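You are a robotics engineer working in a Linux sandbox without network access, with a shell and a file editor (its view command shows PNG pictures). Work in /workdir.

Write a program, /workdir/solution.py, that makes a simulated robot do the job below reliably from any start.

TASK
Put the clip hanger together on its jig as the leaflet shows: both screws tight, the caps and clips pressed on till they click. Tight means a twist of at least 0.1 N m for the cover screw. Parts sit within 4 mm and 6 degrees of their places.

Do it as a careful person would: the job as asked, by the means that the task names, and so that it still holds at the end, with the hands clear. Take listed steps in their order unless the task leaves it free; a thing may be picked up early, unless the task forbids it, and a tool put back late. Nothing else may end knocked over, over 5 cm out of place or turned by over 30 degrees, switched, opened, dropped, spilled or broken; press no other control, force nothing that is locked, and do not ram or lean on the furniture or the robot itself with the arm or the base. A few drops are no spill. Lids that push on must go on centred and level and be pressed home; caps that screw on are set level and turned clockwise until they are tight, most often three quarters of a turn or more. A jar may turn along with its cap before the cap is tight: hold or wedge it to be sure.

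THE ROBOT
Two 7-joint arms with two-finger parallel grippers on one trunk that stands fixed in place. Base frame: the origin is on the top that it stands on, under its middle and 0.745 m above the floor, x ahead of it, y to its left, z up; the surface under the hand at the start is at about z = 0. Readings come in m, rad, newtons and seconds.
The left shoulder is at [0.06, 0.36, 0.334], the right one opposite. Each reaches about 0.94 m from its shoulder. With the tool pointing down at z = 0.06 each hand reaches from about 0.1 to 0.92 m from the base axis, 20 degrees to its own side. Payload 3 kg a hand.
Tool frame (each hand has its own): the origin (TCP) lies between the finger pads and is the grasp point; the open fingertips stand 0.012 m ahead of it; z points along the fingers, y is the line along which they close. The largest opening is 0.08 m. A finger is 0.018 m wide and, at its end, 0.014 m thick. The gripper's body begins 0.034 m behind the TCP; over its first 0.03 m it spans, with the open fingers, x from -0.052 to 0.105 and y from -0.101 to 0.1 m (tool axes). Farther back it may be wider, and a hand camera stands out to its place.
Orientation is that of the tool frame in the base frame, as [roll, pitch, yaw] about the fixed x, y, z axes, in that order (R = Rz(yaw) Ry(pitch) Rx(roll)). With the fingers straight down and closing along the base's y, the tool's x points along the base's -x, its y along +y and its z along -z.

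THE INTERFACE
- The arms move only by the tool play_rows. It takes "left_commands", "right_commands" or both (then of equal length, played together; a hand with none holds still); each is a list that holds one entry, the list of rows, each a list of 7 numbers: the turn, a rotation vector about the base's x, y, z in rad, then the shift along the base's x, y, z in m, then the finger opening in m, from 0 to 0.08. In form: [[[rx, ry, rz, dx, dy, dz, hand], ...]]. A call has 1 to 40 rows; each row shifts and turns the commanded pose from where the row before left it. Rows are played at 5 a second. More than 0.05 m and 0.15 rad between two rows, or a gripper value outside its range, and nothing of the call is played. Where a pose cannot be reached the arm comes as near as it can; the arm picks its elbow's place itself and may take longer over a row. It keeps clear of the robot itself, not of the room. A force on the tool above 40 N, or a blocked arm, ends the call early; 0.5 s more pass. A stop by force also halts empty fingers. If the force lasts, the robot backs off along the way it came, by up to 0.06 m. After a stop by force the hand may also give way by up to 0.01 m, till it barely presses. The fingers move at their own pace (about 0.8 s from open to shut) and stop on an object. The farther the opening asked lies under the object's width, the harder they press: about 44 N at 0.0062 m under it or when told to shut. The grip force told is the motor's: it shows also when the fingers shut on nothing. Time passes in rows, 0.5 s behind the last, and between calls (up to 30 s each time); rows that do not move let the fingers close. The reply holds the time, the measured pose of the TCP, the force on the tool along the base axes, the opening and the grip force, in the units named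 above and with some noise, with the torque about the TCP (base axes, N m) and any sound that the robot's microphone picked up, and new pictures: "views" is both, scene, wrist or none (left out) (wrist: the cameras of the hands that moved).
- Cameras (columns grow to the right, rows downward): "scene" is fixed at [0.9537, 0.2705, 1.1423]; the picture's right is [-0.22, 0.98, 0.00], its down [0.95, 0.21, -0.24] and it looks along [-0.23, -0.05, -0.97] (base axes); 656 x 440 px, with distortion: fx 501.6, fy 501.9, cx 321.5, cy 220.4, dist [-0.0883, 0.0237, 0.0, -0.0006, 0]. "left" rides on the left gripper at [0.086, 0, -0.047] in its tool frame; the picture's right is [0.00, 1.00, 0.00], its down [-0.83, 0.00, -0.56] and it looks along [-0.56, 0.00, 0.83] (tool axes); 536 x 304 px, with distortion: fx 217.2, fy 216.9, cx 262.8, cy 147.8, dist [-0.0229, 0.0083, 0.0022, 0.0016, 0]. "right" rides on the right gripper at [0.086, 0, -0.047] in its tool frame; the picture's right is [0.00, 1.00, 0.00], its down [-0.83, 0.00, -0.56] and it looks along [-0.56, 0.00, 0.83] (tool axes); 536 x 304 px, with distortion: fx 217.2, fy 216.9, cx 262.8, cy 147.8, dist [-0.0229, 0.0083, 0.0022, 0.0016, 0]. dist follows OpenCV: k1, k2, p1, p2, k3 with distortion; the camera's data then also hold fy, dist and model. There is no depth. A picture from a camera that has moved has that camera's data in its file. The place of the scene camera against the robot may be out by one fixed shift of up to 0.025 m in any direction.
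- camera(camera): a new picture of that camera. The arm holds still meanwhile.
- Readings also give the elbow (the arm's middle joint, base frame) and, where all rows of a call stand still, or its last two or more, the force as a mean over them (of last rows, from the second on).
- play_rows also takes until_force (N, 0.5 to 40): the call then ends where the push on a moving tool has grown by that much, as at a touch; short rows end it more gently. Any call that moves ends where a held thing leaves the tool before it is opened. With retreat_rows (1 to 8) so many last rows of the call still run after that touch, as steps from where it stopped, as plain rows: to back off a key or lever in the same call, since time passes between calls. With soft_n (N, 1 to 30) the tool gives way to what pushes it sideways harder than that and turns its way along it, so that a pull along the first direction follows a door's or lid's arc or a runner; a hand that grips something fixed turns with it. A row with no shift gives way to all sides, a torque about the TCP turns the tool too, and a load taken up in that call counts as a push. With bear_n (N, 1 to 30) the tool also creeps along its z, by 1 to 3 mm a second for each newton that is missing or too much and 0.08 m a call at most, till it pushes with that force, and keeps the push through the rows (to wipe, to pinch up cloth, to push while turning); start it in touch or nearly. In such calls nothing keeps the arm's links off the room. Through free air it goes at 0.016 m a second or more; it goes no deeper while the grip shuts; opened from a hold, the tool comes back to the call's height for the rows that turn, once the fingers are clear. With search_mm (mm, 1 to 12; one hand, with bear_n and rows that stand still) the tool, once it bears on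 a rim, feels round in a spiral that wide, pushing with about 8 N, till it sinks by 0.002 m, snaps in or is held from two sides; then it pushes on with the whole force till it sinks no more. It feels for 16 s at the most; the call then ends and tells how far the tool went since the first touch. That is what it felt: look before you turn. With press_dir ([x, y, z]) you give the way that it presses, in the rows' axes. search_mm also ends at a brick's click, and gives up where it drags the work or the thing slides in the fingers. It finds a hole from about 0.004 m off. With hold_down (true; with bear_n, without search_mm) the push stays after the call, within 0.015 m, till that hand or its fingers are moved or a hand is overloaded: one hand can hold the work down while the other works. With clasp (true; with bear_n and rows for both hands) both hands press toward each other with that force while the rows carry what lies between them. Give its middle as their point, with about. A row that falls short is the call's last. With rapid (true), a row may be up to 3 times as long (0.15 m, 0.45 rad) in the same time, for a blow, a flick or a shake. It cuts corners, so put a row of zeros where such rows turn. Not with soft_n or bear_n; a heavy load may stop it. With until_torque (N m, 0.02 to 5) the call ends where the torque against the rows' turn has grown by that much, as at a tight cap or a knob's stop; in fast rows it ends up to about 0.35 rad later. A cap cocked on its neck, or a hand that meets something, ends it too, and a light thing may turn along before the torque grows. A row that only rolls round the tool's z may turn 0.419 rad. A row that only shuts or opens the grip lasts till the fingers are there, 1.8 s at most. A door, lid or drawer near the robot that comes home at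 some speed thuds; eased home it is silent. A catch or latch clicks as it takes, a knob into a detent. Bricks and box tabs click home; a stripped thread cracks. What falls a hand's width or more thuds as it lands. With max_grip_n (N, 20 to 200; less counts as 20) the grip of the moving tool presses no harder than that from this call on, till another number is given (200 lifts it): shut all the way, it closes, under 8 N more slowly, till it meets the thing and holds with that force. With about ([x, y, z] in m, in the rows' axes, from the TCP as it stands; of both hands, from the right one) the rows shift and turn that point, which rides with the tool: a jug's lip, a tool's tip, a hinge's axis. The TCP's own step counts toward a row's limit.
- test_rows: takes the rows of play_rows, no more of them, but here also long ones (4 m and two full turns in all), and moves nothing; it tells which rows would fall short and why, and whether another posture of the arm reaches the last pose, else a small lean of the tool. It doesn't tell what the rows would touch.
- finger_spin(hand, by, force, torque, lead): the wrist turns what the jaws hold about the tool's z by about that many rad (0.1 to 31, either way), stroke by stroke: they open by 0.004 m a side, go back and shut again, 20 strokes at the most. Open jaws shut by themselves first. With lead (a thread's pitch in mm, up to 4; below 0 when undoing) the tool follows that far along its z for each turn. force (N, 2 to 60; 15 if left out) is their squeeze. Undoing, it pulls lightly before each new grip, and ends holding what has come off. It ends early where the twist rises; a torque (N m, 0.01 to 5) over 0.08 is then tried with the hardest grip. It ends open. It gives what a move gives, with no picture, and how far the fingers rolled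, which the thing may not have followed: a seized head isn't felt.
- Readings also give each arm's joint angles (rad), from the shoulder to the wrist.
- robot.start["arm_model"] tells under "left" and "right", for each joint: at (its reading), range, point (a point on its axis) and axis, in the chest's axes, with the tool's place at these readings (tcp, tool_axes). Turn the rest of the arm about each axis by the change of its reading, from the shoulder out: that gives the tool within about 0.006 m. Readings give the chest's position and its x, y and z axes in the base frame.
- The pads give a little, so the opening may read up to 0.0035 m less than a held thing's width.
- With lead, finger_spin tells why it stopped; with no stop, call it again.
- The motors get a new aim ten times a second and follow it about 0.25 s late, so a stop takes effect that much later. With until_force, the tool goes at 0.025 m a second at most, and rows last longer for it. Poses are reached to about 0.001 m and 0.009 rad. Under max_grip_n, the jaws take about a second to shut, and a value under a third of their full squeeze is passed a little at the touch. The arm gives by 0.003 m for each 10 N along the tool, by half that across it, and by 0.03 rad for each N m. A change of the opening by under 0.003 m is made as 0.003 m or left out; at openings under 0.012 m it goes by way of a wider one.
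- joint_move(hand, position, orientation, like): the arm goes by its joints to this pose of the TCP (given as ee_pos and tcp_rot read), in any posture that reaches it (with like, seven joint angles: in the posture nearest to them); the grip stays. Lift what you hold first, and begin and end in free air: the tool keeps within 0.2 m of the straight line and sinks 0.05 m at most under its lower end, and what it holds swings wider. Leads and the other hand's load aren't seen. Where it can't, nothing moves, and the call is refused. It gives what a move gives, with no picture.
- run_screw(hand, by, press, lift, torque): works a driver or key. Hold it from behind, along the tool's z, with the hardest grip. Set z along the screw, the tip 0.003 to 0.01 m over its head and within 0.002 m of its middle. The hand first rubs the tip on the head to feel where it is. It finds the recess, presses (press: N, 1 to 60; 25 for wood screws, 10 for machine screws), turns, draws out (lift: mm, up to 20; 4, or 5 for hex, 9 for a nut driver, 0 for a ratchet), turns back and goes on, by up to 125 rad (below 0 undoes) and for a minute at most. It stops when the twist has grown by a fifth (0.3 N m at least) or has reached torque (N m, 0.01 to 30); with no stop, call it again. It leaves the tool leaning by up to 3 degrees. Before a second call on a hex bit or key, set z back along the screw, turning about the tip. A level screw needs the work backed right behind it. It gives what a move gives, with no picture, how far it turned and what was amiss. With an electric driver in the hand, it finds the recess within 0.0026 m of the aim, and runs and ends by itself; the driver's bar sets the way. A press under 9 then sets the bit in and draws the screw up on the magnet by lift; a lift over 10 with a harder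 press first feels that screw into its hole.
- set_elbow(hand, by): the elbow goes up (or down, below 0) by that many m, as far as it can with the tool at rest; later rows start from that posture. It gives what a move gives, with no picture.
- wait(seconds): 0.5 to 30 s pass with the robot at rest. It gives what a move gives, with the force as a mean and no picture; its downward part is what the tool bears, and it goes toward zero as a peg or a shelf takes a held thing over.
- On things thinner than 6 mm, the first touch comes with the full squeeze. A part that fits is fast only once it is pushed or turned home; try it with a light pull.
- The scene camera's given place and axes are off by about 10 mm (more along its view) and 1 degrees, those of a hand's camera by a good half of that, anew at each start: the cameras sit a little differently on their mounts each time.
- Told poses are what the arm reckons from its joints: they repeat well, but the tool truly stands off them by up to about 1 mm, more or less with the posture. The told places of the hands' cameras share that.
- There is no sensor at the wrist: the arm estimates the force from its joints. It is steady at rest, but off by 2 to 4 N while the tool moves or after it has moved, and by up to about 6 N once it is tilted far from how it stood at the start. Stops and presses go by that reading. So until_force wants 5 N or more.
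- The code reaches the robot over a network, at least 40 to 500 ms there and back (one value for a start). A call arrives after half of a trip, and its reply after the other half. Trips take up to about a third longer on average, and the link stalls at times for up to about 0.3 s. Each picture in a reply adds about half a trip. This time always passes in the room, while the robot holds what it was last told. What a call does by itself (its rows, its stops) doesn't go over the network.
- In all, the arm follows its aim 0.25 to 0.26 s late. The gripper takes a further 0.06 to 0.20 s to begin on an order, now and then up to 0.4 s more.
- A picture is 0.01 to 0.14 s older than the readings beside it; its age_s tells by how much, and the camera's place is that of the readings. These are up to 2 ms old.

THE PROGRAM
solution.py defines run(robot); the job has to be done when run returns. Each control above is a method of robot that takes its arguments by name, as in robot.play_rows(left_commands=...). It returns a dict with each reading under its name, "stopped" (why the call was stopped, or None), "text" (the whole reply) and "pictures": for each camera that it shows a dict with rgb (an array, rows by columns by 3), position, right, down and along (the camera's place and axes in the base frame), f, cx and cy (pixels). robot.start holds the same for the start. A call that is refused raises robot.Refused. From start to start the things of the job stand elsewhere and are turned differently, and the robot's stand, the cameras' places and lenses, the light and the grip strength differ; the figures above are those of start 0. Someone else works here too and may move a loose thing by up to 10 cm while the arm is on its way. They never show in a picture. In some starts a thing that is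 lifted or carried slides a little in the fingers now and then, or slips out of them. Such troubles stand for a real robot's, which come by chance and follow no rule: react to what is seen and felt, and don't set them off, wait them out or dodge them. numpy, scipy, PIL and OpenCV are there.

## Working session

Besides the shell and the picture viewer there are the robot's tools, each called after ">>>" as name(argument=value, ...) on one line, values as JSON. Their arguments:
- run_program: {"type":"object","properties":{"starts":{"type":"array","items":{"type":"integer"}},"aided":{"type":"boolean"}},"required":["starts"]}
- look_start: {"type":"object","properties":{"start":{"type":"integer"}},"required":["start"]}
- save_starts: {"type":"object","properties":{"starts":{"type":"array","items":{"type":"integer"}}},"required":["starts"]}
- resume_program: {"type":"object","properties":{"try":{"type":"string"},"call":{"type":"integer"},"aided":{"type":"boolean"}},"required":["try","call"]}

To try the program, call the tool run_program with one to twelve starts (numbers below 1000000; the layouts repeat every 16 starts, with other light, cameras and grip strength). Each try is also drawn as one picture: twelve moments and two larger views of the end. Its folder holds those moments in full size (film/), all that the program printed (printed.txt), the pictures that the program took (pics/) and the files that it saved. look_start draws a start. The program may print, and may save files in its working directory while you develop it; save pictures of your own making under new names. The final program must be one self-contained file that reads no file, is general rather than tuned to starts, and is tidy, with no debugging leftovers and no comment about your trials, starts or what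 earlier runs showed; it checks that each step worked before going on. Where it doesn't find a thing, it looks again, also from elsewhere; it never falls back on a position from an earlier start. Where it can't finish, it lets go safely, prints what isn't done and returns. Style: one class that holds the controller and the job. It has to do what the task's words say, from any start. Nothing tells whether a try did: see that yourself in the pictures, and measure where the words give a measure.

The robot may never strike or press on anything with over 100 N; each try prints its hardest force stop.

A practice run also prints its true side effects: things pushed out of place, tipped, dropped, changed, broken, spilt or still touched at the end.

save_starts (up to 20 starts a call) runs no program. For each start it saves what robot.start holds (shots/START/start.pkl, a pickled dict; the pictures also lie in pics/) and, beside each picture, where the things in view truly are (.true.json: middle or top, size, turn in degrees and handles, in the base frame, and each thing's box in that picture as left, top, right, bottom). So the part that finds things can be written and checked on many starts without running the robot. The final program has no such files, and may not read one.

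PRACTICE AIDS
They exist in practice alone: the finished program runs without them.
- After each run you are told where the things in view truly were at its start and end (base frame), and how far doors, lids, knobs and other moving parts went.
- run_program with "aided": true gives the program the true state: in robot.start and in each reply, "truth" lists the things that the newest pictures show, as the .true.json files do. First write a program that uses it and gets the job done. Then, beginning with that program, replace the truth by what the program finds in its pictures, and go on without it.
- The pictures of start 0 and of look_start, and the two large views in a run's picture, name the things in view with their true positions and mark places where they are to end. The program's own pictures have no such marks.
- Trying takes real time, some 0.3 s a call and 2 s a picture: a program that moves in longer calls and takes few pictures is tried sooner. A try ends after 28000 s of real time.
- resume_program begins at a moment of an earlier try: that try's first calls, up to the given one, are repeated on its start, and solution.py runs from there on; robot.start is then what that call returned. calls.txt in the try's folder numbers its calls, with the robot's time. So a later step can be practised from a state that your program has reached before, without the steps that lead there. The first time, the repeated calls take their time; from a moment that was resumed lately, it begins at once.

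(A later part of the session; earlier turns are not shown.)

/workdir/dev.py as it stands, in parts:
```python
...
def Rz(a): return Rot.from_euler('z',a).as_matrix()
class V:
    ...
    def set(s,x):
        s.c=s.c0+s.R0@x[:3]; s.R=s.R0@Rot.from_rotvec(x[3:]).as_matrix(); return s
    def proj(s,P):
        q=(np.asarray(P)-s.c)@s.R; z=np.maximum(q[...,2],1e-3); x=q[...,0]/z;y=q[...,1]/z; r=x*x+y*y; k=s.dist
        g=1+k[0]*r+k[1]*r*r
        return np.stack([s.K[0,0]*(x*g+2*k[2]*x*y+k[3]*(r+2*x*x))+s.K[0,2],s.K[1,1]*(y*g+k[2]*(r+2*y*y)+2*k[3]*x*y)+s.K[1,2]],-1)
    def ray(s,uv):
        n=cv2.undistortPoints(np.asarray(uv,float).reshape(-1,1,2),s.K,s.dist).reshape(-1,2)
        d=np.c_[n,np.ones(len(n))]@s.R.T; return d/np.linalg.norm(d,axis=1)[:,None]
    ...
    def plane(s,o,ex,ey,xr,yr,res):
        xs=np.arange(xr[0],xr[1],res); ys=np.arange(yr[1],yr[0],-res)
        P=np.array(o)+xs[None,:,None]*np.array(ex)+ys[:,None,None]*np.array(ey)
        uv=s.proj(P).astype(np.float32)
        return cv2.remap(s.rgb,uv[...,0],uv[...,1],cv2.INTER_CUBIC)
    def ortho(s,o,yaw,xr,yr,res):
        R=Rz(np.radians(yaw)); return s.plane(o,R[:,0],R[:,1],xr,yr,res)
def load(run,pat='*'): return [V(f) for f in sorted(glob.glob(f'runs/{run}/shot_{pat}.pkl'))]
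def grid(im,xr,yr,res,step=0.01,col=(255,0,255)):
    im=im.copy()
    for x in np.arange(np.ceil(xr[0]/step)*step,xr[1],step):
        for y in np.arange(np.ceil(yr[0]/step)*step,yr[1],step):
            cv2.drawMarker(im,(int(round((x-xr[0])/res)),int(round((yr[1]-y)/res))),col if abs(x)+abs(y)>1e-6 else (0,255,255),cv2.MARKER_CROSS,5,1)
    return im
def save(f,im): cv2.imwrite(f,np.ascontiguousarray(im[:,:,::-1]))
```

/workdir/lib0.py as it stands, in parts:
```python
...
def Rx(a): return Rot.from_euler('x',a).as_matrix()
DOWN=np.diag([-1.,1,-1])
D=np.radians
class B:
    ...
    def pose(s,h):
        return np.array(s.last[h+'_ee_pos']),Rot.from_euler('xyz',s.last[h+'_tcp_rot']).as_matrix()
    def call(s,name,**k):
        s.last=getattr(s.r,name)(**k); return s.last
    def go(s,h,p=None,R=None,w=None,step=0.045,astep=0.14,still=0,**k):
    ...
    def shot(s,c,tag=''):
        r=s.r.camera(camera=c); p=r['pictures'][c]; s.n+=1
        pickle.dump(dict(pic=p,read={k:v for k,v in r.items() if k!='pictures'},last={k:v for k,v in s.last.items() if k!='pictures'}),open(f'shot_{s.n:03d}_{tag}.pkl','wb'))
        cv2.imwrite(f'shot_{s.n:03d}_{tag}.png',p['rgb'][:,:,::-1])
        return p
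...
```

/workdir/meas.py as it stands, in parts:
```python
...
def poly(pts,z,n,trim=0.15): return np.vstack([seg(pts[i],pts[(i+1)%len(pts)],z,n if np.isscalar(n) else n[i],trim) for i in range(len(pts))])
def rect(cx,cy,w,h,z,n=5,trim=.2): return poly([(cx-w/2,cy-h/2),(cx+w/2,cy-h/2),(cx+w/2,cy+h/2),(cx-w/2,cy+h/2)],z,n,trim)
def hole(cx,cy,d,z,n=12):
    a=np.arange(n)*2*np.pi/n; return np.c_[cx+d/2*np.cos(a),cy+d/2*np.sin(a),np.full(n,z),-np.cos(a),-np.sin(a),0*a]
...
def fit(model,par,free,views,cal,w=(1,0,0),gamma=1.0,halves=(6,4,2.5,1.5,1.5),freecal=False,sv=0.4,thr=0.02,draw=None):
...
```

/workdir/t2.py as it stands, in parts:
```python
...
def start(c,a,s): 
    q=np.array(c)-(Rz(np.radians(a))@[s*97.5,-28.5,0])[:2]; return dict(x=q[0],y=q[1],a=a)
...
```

```bash
cd /workdir
cat > kin.py <<'E'
import numpy as np,pickle,glob
from scipy.spatial.transform import Rotation as Rot
st=pickle.load(open('shots/0/start.pkl','rb'))
def fk(m,q):
    R=np.eye(3);t=np.zeros(3);A=[];P=[]
    for a,p,d in zip(np.array(m['axis']),np.array(m['point']),q-np.array(m['at'])):
        A.append(R@a);P.append(R@p+t); r=Rot.from_rotvec(a/np.linalg.norm(a)*d).as_matrix(); t=t+R@(p-r@p);R=R@r
    x=R@m['tcp']+t; A=np.array(A);P=np.array(P)
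    return x+[0,0,0.334],R@np.array(m['tool_axes']).T,np.vstack([np.cross(A,x-P).T,A.T])
prev={h:np.array(st[h+'_joint angles']) for h in('left','right')}
for f in sorted(glob.glob('runs/004_start0/shot_*.pkl'))[5:]:
    d=pickle.load(open(f,'rb'))['last']
    for h in prev:
        q1=np.array(d[h+'_joint angles']);m=st['arm_model'][h];q=prev[h].copy()
        if abs(q1-q).max()<0.05: continue
        x0,R0,_=fk(m,q);x1,R1,_=fk(m,q1);rv=Rot.from_matrix(R1@R0.T).as_rotvec()
        for s in np.r_[np.linspace(0,1,20),1,1]:
            x,R,J=fk(m,q);e=np.r_[x0+s*(x1-x0)-x,Rot.from_matrix(Rot.from_rotvec(rv*s).as_matrix()@R0@R.T).as_rotvec()]
            q=q+np.linalg.pinv(J)@e
        print(f[21:-4],h[0],np.round(q1,2),np.round(q-q1,2)[[0,2,4,6]],np.round(np.linalg.norm(x1-d[h+'_ee_pos'])*1e3,1),np.round(d[h+'_elbow'],2))
        prev[h]=q1
E
python3 kin.py
```

```text
006_leaf l [ 0.33 -0.03  0.3   2.44  0.24  1.03 -2.64] [ 0.16 -0.16 -0.01  0.  ] 0.9 [0.12 0.31 0.65]
006_leaf r [ 0.24 -0.27 -0.1   2.45 -0.03  0.96  0.16] [ 0.01 -0.01 -0.    0.  ] 0.4 [ 0.06 -0.37  0.66]
007_jig l [ 0.25  0.4   0.04  1.98 -0.27  0.54 -2.46] [-0.01  0.01 -0.01  0.  ] 0.9 [0.25 0.31 0.59]
008_jigc l [ 0.24  0.56  0.06  2.02 -0.28  0.41 -2.44] [ 0.01 -0.01  0.01 -0.01] 0.2 [0.29 0.3  0.56]
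009_jig l [ 0.54  0.49 -0.24  1.78 -0.16  0.98 -1.15] [ 0.03 -0.03  0.02 -0.01] 0.4 [0.26 0.26 0.57]
010_jigc l [ 0.52  0.66 -0.19  1.78 -0.06  0.77 -1.16] [-0.01  0.02 -0.01  0.01] 0.3 [0.29 0.25 0.53]
011_jig l [ 0.61  0.58 -0.4   1.64  0.29  1.24  0.11] [ 0. -0.  0. -0.] 1.3 [0.27 0.25 0.56]
012_jigc l [ 0.57  0.77 -0.35  1.6   0.35  1.    0.07] [ 0.01 -0.01  0.01 -0.01] 0.3 [0.31 0.24 0.51]
013_jig l [ 0.74  0.51 -0.54  1.83  0.65  0.95  1.24] [-0.  0. -0.  0.] 0.2 [0.25 0.25 0.57]
014_jigc l [ 0.71  0.7  -0.52  1.82  0.72  0.8   1.16] [-0.01  0.02 -0.01  0.01] 1.4 [0.28 0.22 0.53]
015_jigl l [ 0.43  0.8  -0.52  1.68  0.71  0.9   0.95] [ 0.02 -0.02  0.02 -0.01] 0.6 [0.33 0.28 0.5 ]
016_jigl l [ 0.34  0.87 -0.39  1.46  0.35  1.06 -0.14] [-0.01  0.02 -0.02  0.01] 0.2 [0.34 0.29 0.48]
017_jigr l [ 0.58  1.14 -0.28  0.92  0.35  1.27  0.31] [ 0.   -0.01  0.01 -0.  ] 0.7 [0.34 0.2  0.39]
018_jigr l [ 0.63  1.05 -0.18  1.08  0.03  1.13 -0.89] [-0.01  0.01 -0.01  0.  ] 1.3 [0.32 0.19 0.42]
019_rarm l [ 0.19  0.72 -0.26  1.7  -0.    0.74 -1.58] [-0.  0. -0.  0.] 1.0 [0.33 0.33 0.52]
020_rarm l [ 0.24  0.9  -0.44  1.4   0.37  1.12 -0.27] [ 0.   -0.01  0.01 -0.  ] 1.0 [0.35 0.32 0.47]
021_rarm l [ 0.33  0.85 -0.59  1.57  0.73  1.01  0.84] [ 0. -0.  0. -0.] 0.8 [0.34 0.31 0.49]
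022_larm l [ 0.48  1.13 -0.56  1.04  0.66  1.13  1.31] [-0.  0. -0.  0.] 1.1 [0.36 0.25 0.41]
023_larm l [ 0.33  1.28 -0.38  0.66  0.38  1.34  0.09] [ 0.01 -0.03  0.03 -0.01] 0.6 [0.38 0.28 0.35]
024_larm l [ 0.37  1.2  -0.34  0.81  0.26  1.23 -0.92] [-0.02  0.04 -0.04  0.01] 0.3 [0.37 0.27 0.38]
025_bar l [ 0.34  0.52 -0.59  1.96 -0.1   0.68 -1.66] [-0.01  0.01 -0.01  0.  ] 0.5 [0.28 0.33 0.57]
026_bar l [ 0.25  0.8  -0.68  1.46  0.36  1.38 -0.48] [ 0.01 -0.02  0.01 -0.01] 0.7 [0.34 0.34 0.51]
027_bar l [ 0.28  0.75 -0.82  1.64  0.84  1.31  0.58] [-0.01  0.01 -0.01  0.  ] 0.8 [0.32 0.35 0.53]
028_barc l [ 0.24  1.06 -0.76  1.25  0.8   1.18  0.79] [ 0.01 -0.02  0.02 -0.01] 0.6 [0.37 0.34 0.44]
029_barc l [ 0.18  1.03 -0.64  1.2   0.57  1.17 -0.48] [-0.01  0.02 -0.02  0.01] 1.0 [0.37 0.35 0.44]
030_barc l [ 0.66  0.6  -0.99  2.21  0.84  0.81  0.48] [-0.  0. -0.  0.] 0.5 [0.27 0.28 0.57]
031_barc l [ 0.51  0.5  -0.82  2.22  0.52  0.72 -0.68] [ 0. -0.  0. -0.] 1.0 [0.26 0.31 0.58]
032_clip l [ 1.03  0.42 -0.85  2.58  0.87  0.41  0.62] [ 0.05 -0.04  0.05 -0.03] 0.5 [0.2  0.24 0.6 ]
033_clip l [ 1.56  1.   -1.28  2.54  1.45  0.96  2.08] [-0.22  0.2  -0.3   0.12] 0.7 [0.14 0.08 0.48]
034_clip l [ 1.62  1.21 -1.34  2.54  1.55  1.15  2.07] [-0.06  0.05 -0.11  0.01] 0.2 [0.13 0.05 0.43]
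035_driver l [ 0.78  0.86 -1.38  2.26  1.06  1.02 -1.25] [ 0.03 -0.07  0.14 -0.06] 0.8 [0.29 0.24 0.53]
036_driver l [ 0.82  1.02 -1.45  2.24  1.18  1.15 -0.09] [ 0. -0.  0. -0.] 0.5 [0.31 0.21 0.49]
037_yoke l [ 1.4   0.84 -1.8   2.22  0.85  1.3  -0.8 ] [ 0.  0. -0.  0.] 0.7 [0.18 0.15 0.56]
037_yoke r [ 0.26  1.37 -0.04  0.53  0.02  1.16  0.25] [ 0.   -0.01  0.01 -0.  ] 1.2 [ 0.38 -0.28  0.32]
038_yoke r [ 0.22  1.4   0.09  0.48 -0.04  1.2  -0.68] [-0.    0.01 -0.01  0.  ] 0.7 [ 0.38 -0.28  0.31]
039_yoke r [ 0.3   1.41 -0.17  0.45  0.1   1.23  0.92] [-0.    0.02 -0.02  0.  ] 0.5 [ 0.37 -0.28  0.3 ]
040_cover r [ 0.35  0.45 -0.04  2.19  0.38  0.51  1.37] [  31.11  232.23 -118.16   -5.83] 1.4 [ 0.26 -0.29  0.58]
041_cover r [ 0.22  0.56  0.11  1.96 -0.01  0.8   0.33] [-0.  0. -0.  0.] 1.3 [ 0.29 -0.3   0.56]
042_cover r [ 0.17  0.54  0.25  2.03 -0.42  0.74 -0.67] [-0.  0. -0.  0.] 0.6 [ 0.28 -0.3   0.57]
043_screw r [ 0.19  0.98  0.32  1.35 -0.36  0.86 -0.96] [-0.  0. -0.  0.] 0.4 [ 0.36 -0.28  0.44]
044_screw r [ 0.29  1.    0.17  1.26 -0.18  0.88 -0.2 ] [-0.  0. -0.  0.] 1.1 [ 0.35 -0.26  0.44]
045_screw r [ 0.46  0.94 -0.12  1.37  0.13  0.83  1.18] [-0.  0. -0.  0.] 0.7 [ 0.34 -0.23  0.45]
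046_screw2 r [ 0.3   0.74 -0.2   1.75  0.22  0.68  1.19] [ 0. -0.  0. -0.] 0.9 [ 0.32 -0.3   0.51]
047_screw2 r [ 0.07  0.77  0.09  1.68 -0.1   0.7  -0.13] [-0.  0. -0.  0.] 0.4 [ 0.34 -0.33  0.5 ]
048_screw2 r [-0.15  0.75  0.36  1.77 -0.39  0.7  -1.33] [-0.  0. -0.  0.] 0.9 [ 0.33 -0.37  0.51]
049_hook r [ 0.    0.25  0.22  2.55 -0.69  0.51 -0.71] [ 0.03 -0.03  0.01 -0.01] 0.4 [ 0.22 -0.34  0.62]
050_hook r [-0.02  0.32  0.16  2.4  -0.03  0.68  0.16] [-0.01  0.01 -0.    0.  ] 0.5 [ 0.24 -0.35  0.61]
051_hook r [-0.06  0.23  0.14  2.59  0.61  0.4   0.9 ] [-0.01  0.01 -0.    0.  ] 0.5 [ 0.21 -0.36  0.62]
052_board r [ 0.06  0.62  0.2   1.55 -0.04  1.32  0.27] [-0.01  0.01 -0.    0.  ] 0.2 [ 0.31 -0.33  0.55]
053_board r [ 0.06  0.53  0.31  1.73 -0.51  1.14 -0.78] [-0.01  0.01 -0.01  0.  ] 0.3 [ 0.29 -0.32  0.57]
```

```bash
cd /workdir
cat > t3.py <<'E'
from meas import *
cal=pickle.load(open('runs/004_start0/cal.pkl','rb'))
vs={int(v.name[:3]):v.set(cal['left']) for v in load('004_start0')}
v3={int(v.name[:3]):v.set(cal['left']) for v in load('003_start0')}
def tri(obs):
    A=0;b=0
    for v,uv in obs:
        d=v.ray([uv])[0];M=np.eye(3)-np.outer(d,d);A=A+M;b=b+M@v.c
    p=np.linalg.solve(A,b); return np.round(p*1e3,1),[np.round(v.proj(p)-uv,1) for v,uv in obs]
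m=lambda x,y,c,r:((x-c*643)/1.2,(y-r*365)/1.2)
print('foot L',tri([(v3[2],m(178,62,0,0)),(v3[3],m(667,71,1,0)),(v3[5],m(153,519,0,1))]))
print('foot R',tri([(v3[3],m(1255,34,1,0)),(v3[4],m(1710,45,2,0)),(v3[7],m(1727,503,2,1))]))
k=lambda x,y,c,r:(535-(x-c*965)/1.8,303-(y-r*547)/1.8)
print('1 corner',tri([(vs[3],k(322,338,0,0)),(vs[6],k(305,711,0,1))]))
print('top edge dirs'); 
for v,uv in((vs[1],k(1300,55,1,0)),(vs[3],k(500,54,0,0))):
    d=v.ray([uv])[0];print(np.round((v.c+d*(0.265-v.c[2])/d[2])*1e3),d)
print('8 corner',tri([(vs[1],k(1640,326,1,0)),(vs[4],k(1666,703,1,1))]))
print('4 corner',tri([(vs[1],k(1418,334,1,0)),(vs[4],k(1422,709,1,1))]))
# hook, yoke, bar, studs
def studtop(p): return hole(p['sx'],p['sy'],p['d'],p['z'])*[1,1,1,-1,-1,1]
def yoke(p): return np.vstack([rect(0,0,p['l'],p['w'],p['z'],(12,5,12,5),.18)]+[hole(s*p['h'],0,p['d'],p['zb']) for s in(-1,1)])
py=dict(x=850,y=-160,a=89,l=110,w=34,z=4,h=24,d=5.5,zb=18)
p,_=fit(yoke,py,list(py),[vs[i] for i in(37,38,39)],cal['right'],halves=(3,2,1.5,1.5))
def bar(p):
    pts=[(-p['x1'],p['y1']),(p['x1'],p['y1']),(p['x2'],p['y2']),(p['x2'],p['y3']),(p['x4'],p['y3']),(p['x5'],p['y5']),(-p['x5'],p['y5']),(-p['x4'],p['y3']),(-p['x2'],p['y3']),(-p['x2'],p['y2'])]
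    S=[poly(pts,p['z'],(30,6,3,3,6,30,6,3,3,6),.2)]
    for s in(-1,1):
        S.append(hole(s*p['hx'],0,p['d'],p['z']))
    return np.vstack(S)
def ridges(p):
    return np.vstack([rect(s*p[r],p['ry'],p['rw'],p['rl'],p['rz'],(1,4,1,4),.3) for s in(-1,1) for r in('r1','r2')])
pb=dict(x=671,y=524,a=180,x1=137,y1=-35,x2=177,y2=-7,y3=9,x4=158,x5=127,y5=-21,z=12,hx=166,d=7,r1=70,r2=100,ry=-28,rw=4,rl=13,rz=15)
W=[vs[i] for i in range(25,32)]
p,_=fit(lambda p:np.vstack([bar(p),ridges(p)]),pb,list(pb),W,cal['left'],w=(2,0,-2),halves=(4,3,2,1.5,1.5),thr=0.01)
p,_=fit(lambda p:np.vstack([bar(p)[-24:],ridges(p)]),p,['x','y','a','z','hx','d','r1','r2','ry','rw','rl','rz'],W,cal['left'],w=(1,0,0),halves=(2,1.5,1.5),thr=0.01)
def hook(p): return np.vstack([rect(0,p['cy'],p['w'],p['l'],p['z'],(4,8,4,8),.22),hole(0,0,p['d'],p['z'])])
ph=dict(x=520,y=-294,a=87,cy=0,w=16,l=33,z=14,d=6.5)
p,_=fit(hook,ph,list(ph),[vs[i] for i in(49,50,51)],cal['right'],halves=(4,3,2,1.5,1.5))
for v in vs.values(): v.set(cal[v.hand])
res=0.0001;xr,yr=(-.03,.03),(-.025,.025)
o=np.r_[p['x'],p['y'],0]*1e-3+Rz(np.radians(p['a']))@[0,0.075,0.0028]
A=[grid(vs[i].ortho(o,p['a'],xr,(-.06,.04),res*1.25),xr,(-.06,.04),res*1.25,0.01) for i in(49,51)]
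xr=(-.015,.015);yr=(-.003,.037);res=0.0001;B=[]
for i,(x,y,a),sx in((19,(633.22,414.41,21.3),1),(21,(633.22,414.41,21.3),1),(23,(847.1,307.3,58.7),-1)):
    o=np.r_[x,y,0]*1e-3+Rz(np.radians(a))@[sx*0.166,-0.059,0]; d=o-vs[i].c;d[2]=0;d/=np.linalg.norm(d)
    B.append(grid(vs[i].plane(o,[d[1],-d[0],0],[0,0,1],xr,yr,res),xr,yr,res,0.005)[:400,:300])
C=[]
for i,sx in((37,0),(37,24),(37,46)):
    o=np.r_[850,-160,0]*1e-3+Rz(np.radians(89))@[(sx-.4)*1e-3,-0.0003,0]; d=o-vs[i].c;d[2]=0;d/=np.linalg.norm(d)
    C.append(grid(vs[i].plane(o,[d[1],-d[0],0],[0,0,1],xr,yr,res),xr,yr,res,0.005)[:400,:300])
save('v/a.png',np.hstack([a[:800] for a in A]+[np.vstack([np.hstack(B),np.hstack(C)])]))
E
python3 t3.py | grep -v shifts
```

```text
foot L (array([381.8, 428.2,   5.8]), [array([-0.6, -0.3]), array([-0.1,  0.2]), array([ 0.9, -0. ])])
foot R (array([422.6,  11.2,   7.7]), [array([-0.2, -0.4]), array([ 0.3, -0. ]), array([-0.1,  0.5])])
1 corner (array([330.4,  11.3, 163.1]), [array([-0.9,  0.1]), array([1., 0.])])
top edge dirs
[225. 249. 265.] [-0.92883449 -0.35951112 -0.0895446 ]
[250.  87. 265.] [-0.99507053 -0.0125316  -0.0983748 ]
8 corner (array([293.7, 411. , 162.3]), [array([-0.3, -0.1]), array([0.4, 0. ])])
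4 corner (array([302.7, 309.2, 162.2]), [array([-1.8, -0. ]), array([2.1, 0.1])])
{'x': 850.26, 'y': -160.34, 'a': 89.1, 'l': 110.08, 'w': 34.32, 'z': 3.21, 'h': 24.01, 'd': 5.12, 'zb': 17.15} res 0.09 n 186
{'x': 670.41, 'y': 524.99, 'a': 179.79, 'x1': 136.68, 'y1': -34.95, 'x2': 176.73, 'y2': -7.02, 'y3': 9.94, 'x4': 159.84, 'x5': 129.76, 'y5': -21.01, 'z': 12.44, 'hx': 166.17, 'd': 6.26, 'r1': 70.31, 'r2': 99.66, 'ry': -28.07, 'rw': 4.55, 'rl': 13.11, 'rz': 15.19} res 0.23 n 836
{'x': 670.39, 'y': 524.91, 'a': 179.8, 'z': 13.02, 'hx': 165.86, 'd': 7.48, 'r1': 70.18, 'r2': 99.67, 'ry': -28.21, 'rw': 4.11, 'rl': 12.62, 'rz': 15.6} res 0.26 n 347
{'x': 517.34, 'y': -294.22, 'a': 87.0, 'cy': -0.02, 'w': 16.06, 'l': 32.82, 'z': 14.1, 'd': 6.45} res 0.14 n 110
```

View /workdir/v/a.png

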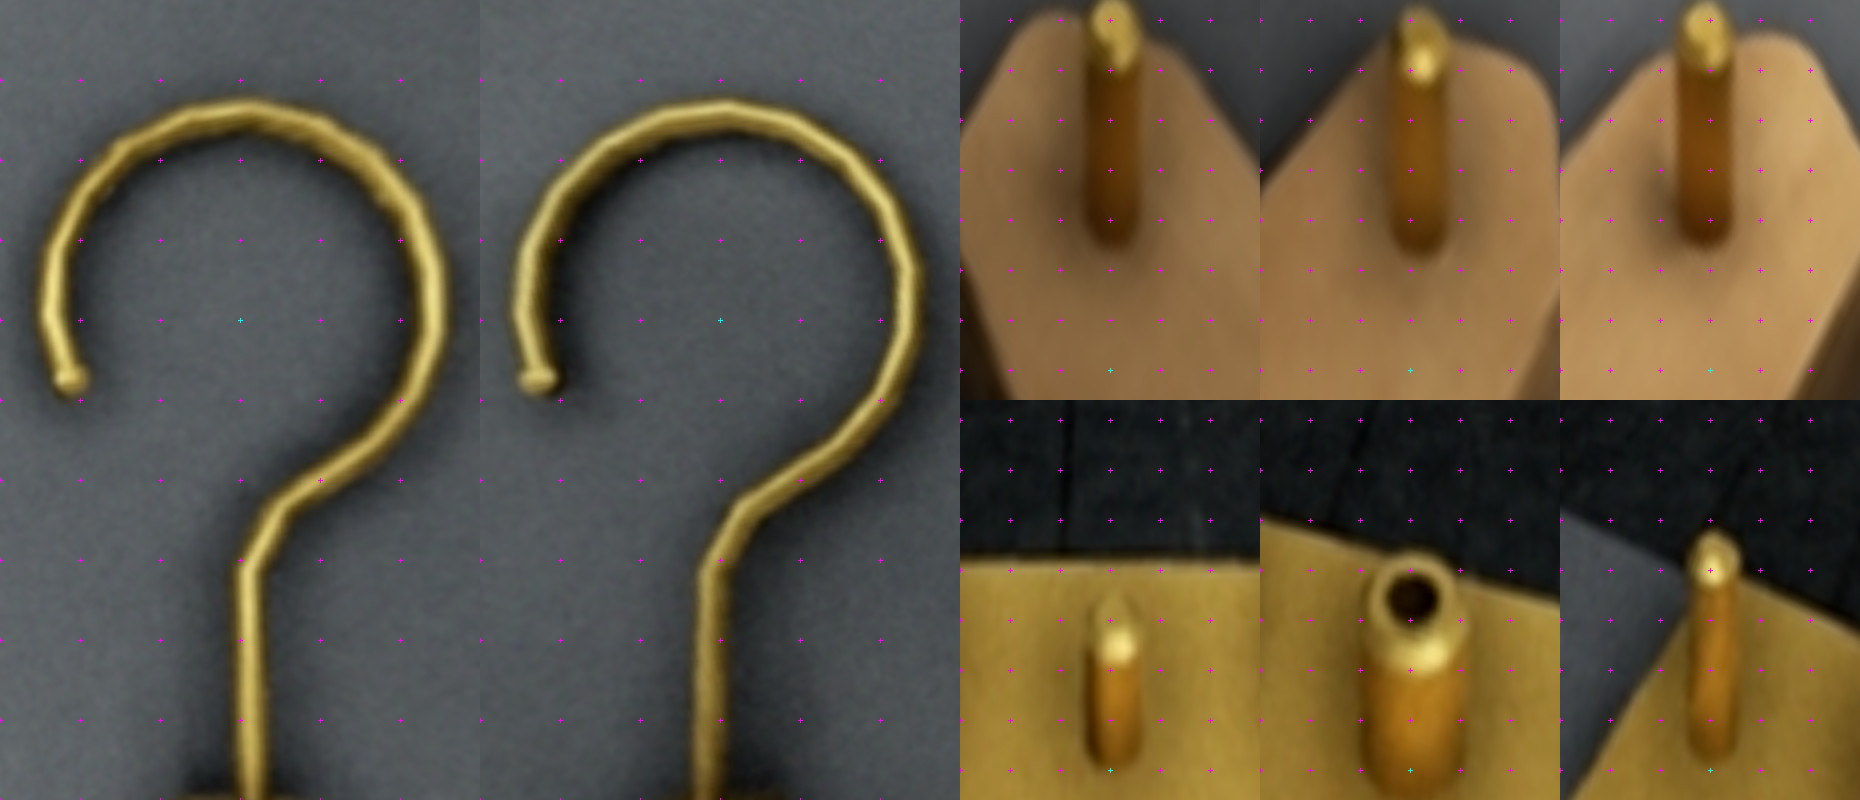

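```bash
cd /workdir
mkdir -p src; cat > src/a_geometry.py <<'E'
"""Puts the clip hanger together on its jig.

Lengths are in mm, angles in degrees and poses are 4 x 4 matrices in the base frame. The jig's frame has its
origin on the table under the middle of the yoke's nest, x along the yoke and y toward the hook.
"""
from types import SimpleNamespace

import cv2
import numpy as np
from scipy import ndimage
from scipy.optimize import least_squares
from scipy.spatial import cKDTree
from scipy.spatial.transform import Rotation

inv = np.linalg.inv
norm = np.linalg.norm


# ---------------------------------------------------------------- geometry

def shift(x=0.0, y=0.0, z=0.0):
    matrix = np.eye(4)
    matrix[:3, 3] = x, y, z
    return matrix


def spin(x=0.0, y=0.0, z=0.0):
    """The turn by a rotation vector."""
    matrix = np.eye(4)
    matrix[:3, :3] = cv2.Rodrigues(np.radians([x, y, z], dtype=float))[0]
    return matrix


def frame(x=0.0, y=0.0, z=0.0, yaw=0.0):
    return shift(x, y, z) @ spin(z=yaw)


def turn_of(pose):
    return Rotation.from_matrix(pose[:3, :3]).as_rotvec(degrees=True)


def yaw_of(pose):
    return np.degrees(np.arctan2(pose[1, 0] - pose[0, 1], pose[0, 0] + pose[1, 1]))


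def tilt_of(pose):
    return np.degrees(np.arccos(np.clip(pose[2, 2], -1, 1)))


def level(pose):
    return frame(*pose[:3, 3], yaw_of(pose))


def wrap(angle):
    return (angle + 180) % 360 - 180


def apply(pose, points):
    return np.asarray(points, float) @ pose[:3, :3].T + pose[:3, 3]


def unit(vectors):
    return vectors / np.maximum(norm(vectors, axis=-1, keepdims=True), 1e-9)


def nudge(pose, step):
    """The pose shifted by step[:3] and turned about its origin by step[3:], both along the base's axes."""
    moved = spin(*step[3:6]) @ pose
    moved[:3, 3] = pose[:3, 3] + step[:3]
    return moved


def gap(start, end):
    """The step by which nudge takes start to end."""
    return np.r_[end[:3, 3] - start[:3, 3], turn_of(end @ inv(start))]


def box(x, y, length, width):
    return [(x + sx * length / 2, y + sy * width / 2) for sx, sy in ((-1, -1), (1, -1), (1, 1), (-1, 1))]


def arc(x, y, radius, angles):
    return [(x + radius * np.cos(a), y + radius * np.sin(a)) for a in np.radians(angles)]


def disc(x, y, diameter):
    return arc(x, y, diameter / 2, np.arange(0, 360, 30))


def mirrored(outline):
    return [(-x, y) for x, y in outline[::-1]]


def rim(outline, z, step=4.0, trim=3.0):
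    """Edge samples (point, outward normal, tangent) along a counter-clockwise outline, clear of its corners."""
    corners = np.array(outline, float)
    samples = []
    for a, b in zip(corners, np.roll(corners, -1, axis=0)):
        length, along = norm(b - a), unit(b - a)
        count = max(1, round((length - 2 * trim) / step))
        for s in length / 2 + (np.arange(count) - (count - 1) / 2) * (length - 2 * trim) / count:
            samples.append([*(a + s * along), z, along[1], -along[0], 0, *along, 0])
    return np.array(samples)


def bore(x, y, diameter, z, count=14):
    """Edge samples round a hole; their normals point into it."""
    return np.array([[x + c * diameter / 2, y + s * diameter / 2, z, -c, -s, 0, -s, c, 0]
                     for c, s in arc(0, 0, 1, np.arange(count) * 360 / count)])
E
cat > src/c_camera.py <<'E'


# ---------------------------------------------------------------- pictures

def project(view, points):
    """Pixels of points in the base frame; points behind the camera land far outside the picture."""
    local = (points - view.pose[:3, 3]) @ view.pose[:3, :3]
    depth = np.maximum(local[..., 2], 1.0)
    x, y = np.clip(local[..., 0] / depth, -2, 2), np.clip(local[..., 1] / depth, -2, 2)
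    k1, k2, p1, p2, k3 = view.lens
    r = x * x + y * y
    scale = 1 + r * (k1 + r * (k2 + r * k3))
    u = x * scale + 2 * p1 * x * y + p2 * (r + 2 * x * x)
    v = y * scale + p1 * (r + 2 * y * y) + 2 * p2 * x * y
    pixels = np.stack([u, v], -1) * view.matrix.diagonal()[:2] + view.matrix[:2, 2]
    return np.where(local[..., 2:] > 1.0, pixels, -1e4)


def ground(view, pixels, z):
    """Where the rays through pixels meet the level plane at height z."""
    flat = cv2.undistortPoints(np.asarray(pixels, float).reshape(-1, 1, 2), view.matrix, view.lens)[:, 0]
    rays = np.c_[flat, np.ones(len(flat))] @ view.pose[:3, :3].T
    return view.pose[:3, 3] + rays * ((z - view.pose[2, 3]) / np.minimum(rays[:, 2:], -1e-3))


def sample(image, pixels, smooth=cv2.INTER_LINEAR):
    """The image's values at an array of pixels of any shape; zero outside the image."""
    pixels = np.asarray(pixels, np.float32)
    values = cv2.remap(image, pixels.reshape(-1, pixels.shape[-2], 2), None, smooth)
    return values.reshape(pixels.shape[:-1] + image.shape[2:])


def ramp(values, low, high):
    return np.clip((values - low) / (high - low), 0, 1)
E
cat > t4.py <<'E'
import pickle,numpy as np,cv2
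from dev import load
# colour statistics in start pictures
for n in range(16):
    s=pickle.load(open(f'shots/{n}/start.pkl','rb')); out=[]
    for c in('scene','left','right'):
        im=cv2.GaussianBlur(s['pictures'][c]['rgb'].astype(np.float32),(0,0),1)+4
        L=np.log(im); a=L[...,0]-L[...,1]; b=L[...,1]-L[...,2]; y=im.mean(2)
        g=(abs(a)<.15)&(abs(b)<.2)&(y>60)&(y<190)
        a0,b0=np.median(a[g]),np.median(b[g]); gr=(a-a0<-.2)&(y>35)&(b-b0>0.03)
        w=(a-a0>.2)&(b-b0>.3)&(b-b0<.7)&(y>80)
        out.append('%s grey %.2f %.2f %3d green %.2f %.2f %3d wood %.2f %.2f'%(c[0],a0,b0,np.median(y[g]),np.median((a-a0)[gr]),np.median((b-b0)[gr]),np.median(y[gr]),np.median((a-a0)[w]),np.median((b-b0)[w])))
    print(n,' | '.join(out))
E
python3 t4.py 2>/dev/null
```

```text
0 s grey -0.02 -0.01 102 green -0.23 0.16  85 wood 0.25 0.39 | l grey -0.02 -0.01  98 green -0.25 0.18  82 wood 0.26 0.45 | r grey -0.05 -0.03 105 green -0.27 0.20  76 wood 0.28 0.48
1 s grey -0.00 0.05 107 green -0.21 0.14  90 wood 0.22 0.37 | l grey -0.02 0.03 107 green -0.26 0.18  85 wood 0.26 0.47 | r grey 0.06 0.06 101 green -0.27 0.19  80 wood 0.27 0.48
2 s grey 0.02 -0.03 101 green -0.22 0.16  83 wood 0.26 0.41 | l grey -0.02 -0.07 103 green -0.26 0.19  77 wood 0.27 0.45 | r grey -0.00 -0.06  95 green -0.27 0.19  71 wood 0.30 0.48
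3 s grey -0.05 -0.02 112 green -0.22 0.15  97 wood 0.23 0.36 | l grey 0.00 0.01 110 green -0.26 0.18  86 wood 0.26 0.46 | r grey -0.03 -0.01 100 green -0.27 0.20  73 wood 0.27 0.47
4 s grey 0.01 0.01 104 green -0.22 0.16  88 wood 0.27 0.41 | l grey 0.00 0.01  81 green -0.28 0.20  61 wood 0.29 0.48 | r grey 0.04 0.02  98 green -0.27 0.20  73 wood 0.30 0.49
5 s grey -0.04 -0.03  97 green -0.21 0.15 104 wood 0.23 0.37 | l grey -0.03 -0.03 109 green -0.26 0.18  93 wood 0.26 0.46 | r grey -0.05 -0.06 123 green -0.26 0.19  94 wood 0.27 0.46
6 s grey 0.04 0.07 109 green -0.22 0.15 115 wood 0.23 0.39 | l grey 0.05 0.08 124 green -0.25 0.17  92 wood 0.24 0.46 | r grey 0.14 0.11 141 green -0.24 0.19 102 wood 0.24 0.47
7 s grey 0.01 0.00 113 green -0.23 0.15  86 wood 0.24 0.37 | l grey 0.03 0.01 100 green -0.27 0.19  78 wood 0.29 0.48 | r grey 0.04 -0.00 105 green -0.26 0.19  82 wood 0.28 0.48
8 s grey -0.02 -0.00 116 green -0.23 0.16 110 wood 0.22 0.40 | l grey 0.01 0.01 120 green -0.26 0.18  97 wood 0.25 0.46 | r grey -0.00 0.02 109 green -0.27 0.19  83 wood 0.26 0.47
```

```bash
cd /workdir; cat > solution.py <<'E'
exec(open('/workdir/lib0.py').read())
def run(robot):
    b=B(robot)
    b.go('left',[0.55,0.22,0.30],DOWN,w=0.03)
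    b.go('right',[0.55,-0.15,0.30],Rx(D(50))@Rz(D(90))@DOWN,still=3); b.shot('right','side')
    b.go('left',[0.55,0.22,0.30],Rz(D(90))@DOWN,still=3); b.shot('right','front')
    b.go('left',[0.55,0.22,0.30],Rz(D(-90))@DOWN,still=3); b.shot('right','back')
    b.go('right',[0.5,-0.3,0.3],DOWN)
    for k in range(3):
        b.go('left',[0.55,0.22,0.2],Rz(D(80))@DOWN);b.go('left',[0.5,0.55,0.2]);b.go('left',[0.5,0.55,0.2],Rz(D(-60))@DOWN);b.go('left',[0.55,0.22,0.2])
        print(b.last['left_joint angles'],b.last['left_elbow'])
    for k in range(2):
        try:
            r=b.call('set_elbow',hand='left',by=0.3); print({k:v for k,v in r.items() if 'right' not in k and 'chest' not in k and k!='text'})
        except robot.Refused as e: print('refused',e)
    q=list(b.last['left_joint angles']);q[0]+=q[2];q[2]=0
    r=b.call('joint_move',hand='left',position=b.last['left_ee_pos'],orientation=b.last['left_tcp_rot'],like=q); print({k:v for k,v in r.items() if 'right' not in k and 'chest' not in k and k!='text'})
    r=b.go('left',w=0.01,views='wrist'); print(r['pictures'].keys(),r['left_gripper_width'],r['time_s'])
    r=b.go('left',w=0.012,views='wrist'); print(r['pictures'].keys(),r['left_gripper_width'],r['time_s'])
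    r=b.go('left',w=0.08,views='both'); print(r['pictures'].keys(),r['left_gripper_width'],r['time_s'])
E

```

```text
(no output)
```

>>> run_program(starts=[0])

```text
start 0: the program ran to its end; ended at 77 s after 26 calls; force stops 0; side effects: none; picture: runs/006_start0/film.png
truly, at the start (base frame, m): pinned yoke middle [0.85, -0.16, 0.012], turned 89.0 degrees; brass hook middle [0.473, -0.292, 0.005], turned 87.0 degrees; left hanger arm middle [0.822, 0.209, 0.017], turned 59.0 degrees; right hanger arm middle [0.734, 0.422, 0.017], turned 21.0 degrees; yoke cover middle [0.585, -0.165, 0.021], turned 180.0 degrees; cranked trouser bar middle [0.671, 0.536, 0.008], turned 180.0 degrees; cover screw middle [0.725, -0.075, 0.004], turned -48.0 degrees; cover screw middle [0.707, -0.266, 0.012], turned 18.0 degrees; domed cap middle [0.462, -0.112, 0.008], turned -164.0 degrees; trouser clip middle [0.632, 0.637, 0.007], turned 163.0 degrees; domed cap middle [0.505, 0.186, 0.008], turned -133.0 degrees; trouser clip middle [0.475, 0.336, 0.007], turned -39.0 degrees; fittings board middle [0.667, -0.205, 0.009], turned 90.0 degrees; stubby screwdriver middle [0.501, 0.636, 0.052], turned -77.0 degrees; leaflet middle [0.307, 0.21, 0.133], turned 95.0 degrees; screwdriver stand middle [0.5, 0.638, 0.019], turned 106.0 degrees
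truly, at the end (base frame, m): pinned yoke middle [0.85, -0.16, 0.012], turned 89.0 degrees; brass hook middle [0.473, -0.292, 0.005], turned 87.0 degrees; left hanger arm middle [0.822, 0.209, 0.017], turned 59.0 degrees; right hanger arm middle [0.734, 0.422, 0.017], turned 21.0 degrees; yoke cover middle [0.585, -0.165, 0.021], turned 180.0 degrees; cranked trouser bar middle [0.671, 0.536, 0.008], turned 180.0 degrees; cover screw middle [0.725, -0.075, 0.004], turned -48.0 degrees; cover screw middle [0.707, -0.266, 0.012], turned 18.0 degrees; domed cap middle [0.462, -0.112, 0.008], turned -164.0 degrees; trouser clip middle [0.632, 0.637, 0.007], turned 163.0 degrees; domed cap middle [0.505, 0.186, 0.008], turned -133.0 degrees; trouser clip middle [0.475, 0.336, 0.007], turned -39.0 degrees; leaflet middle [0.307, 0.21, 0.133], turned 95.0 degrees; fittings board middle [0.667, -0.205, 0.009], turned 90.0 degrees; stubby screwdriver middle [0.501, 0.636, 0.052], turned -77.0 degrees
[0.161, 0.079, 0.112, 2.347, -0.01, 0.721, -0.766] [0.1642, 0.3339, 0.6431]
[0.229, 0.08, 0.051, 2.344, -0.01, 0.717, -0.763] [0.164, 0.3322, 0.6419]
[0.274, 0.08, 0.003, 2.346, -0.003, 0.717, -0.764] [0.163, 0.3311, 0.642]
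{'stopped': None, 'time_s': 69.7, 'left_ee_pos': [0.5503, 0.2207, 0.1999], 'left_tcp_rot': [-3.141, -0.002, 2.096], 'left_contact_force': [-1.4, -0.1, 1.2], 'left_torque': [0.39, -0.19, -0.14], 'left_gripper_width': 0.0301, 'left_grasp_force': 0.0, 'left_joint angles': [0.274, 0.08, 0.003, 2.346, -0.003, 0.717, -0.766], 'left_elbow': [0.163, 0.3311, 0.642], 'left hand out of reach, approached as far as the arm can': 'row 1', 'pictures': {}}
{'stopped': None, 'time_s': 70.6, 'left_ee_pos': [0.5503, 0.2207, 0.1999], 'left_tcp_rot': [-3.141, -0.002, 2.096], 'left_contact_force': [-1.2, 0.0, 1.3], 'left_torque': [0.37, -0.15, -0.13], 'left_gripper_width': 0.0301, 'left_grasp_force': 0.1, 'left_joint angles': [0.274, 0.08, 0.003, 2.346, -0.003, 0.717, -0.766], 'left_elbow': [0.163, 0.3311, 0.642], 'left hand out of reach, approached as far as the arm can': 'row 1', 'pictures': {}}
{'stopped': None, 'time_s': 72.4, 'left_ee_pos': [0.5503, 0.2207, 0.1999], 'left_tcp_rot': [-3.141, -0.002, 2.096], 'left_contact_force': [-1.1, -0.1, 0.4], 'left_torque': [0.24, -0.05, -0.24], 'left_gripper_width': 0.0301, 'left_grasp_force': 0.1, 'left_joint angles': [0.274, 0.08, 0.003, 2.346, -0.003, 0.717, -0.764], 'left_elbow': [0.163, 0.3311, 0.642], 'pictures': {}}
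dict_keys(['left']) 0.01 73.5
dict_keys(['left']) 0.013 74.9
dict_keys(['scene', 'left']) 0.08 76.6
```

```bash
cd /workdir; cat > t1.py <<'E'
from dev import *
cal=pickle.load(open('runs/004_start0/cal.pkl','rb'))
vs=[v.set(cal['right']) for v in load('006_start0')]
xr,yr=(-.13,.13),(-.03,.30);res=0.00045
save('v/a.png',np.hstack([grid(v.plane([0.55,0.22,0.3],[1,0,0],[0,0,1],xr,yr,res),xr,yr,res,0.02) for v in vs]))
for v in vs: print(v.c)
E
python3 t1.py; ls runs/006_start0/pics | head -20
```

```text
[ 0.54953559 -0.23970706  0.2604304 ]
[ 0.54953561 -0.23980739  0.26043029]
[ 0.54953568 -0.23980737  0.26043029]
000_left.json
000_left.png
000_right.json
000_right.png
000_scene.json
000_scene.png
004_right.json
004_right.png
006_right.json
006_right.png
009_right.json
009_right.png
033_left.json
033_left.png
034_left.json
034_left.png
035_left.json
035_left.png
035_scene.json
035_scene.png
```

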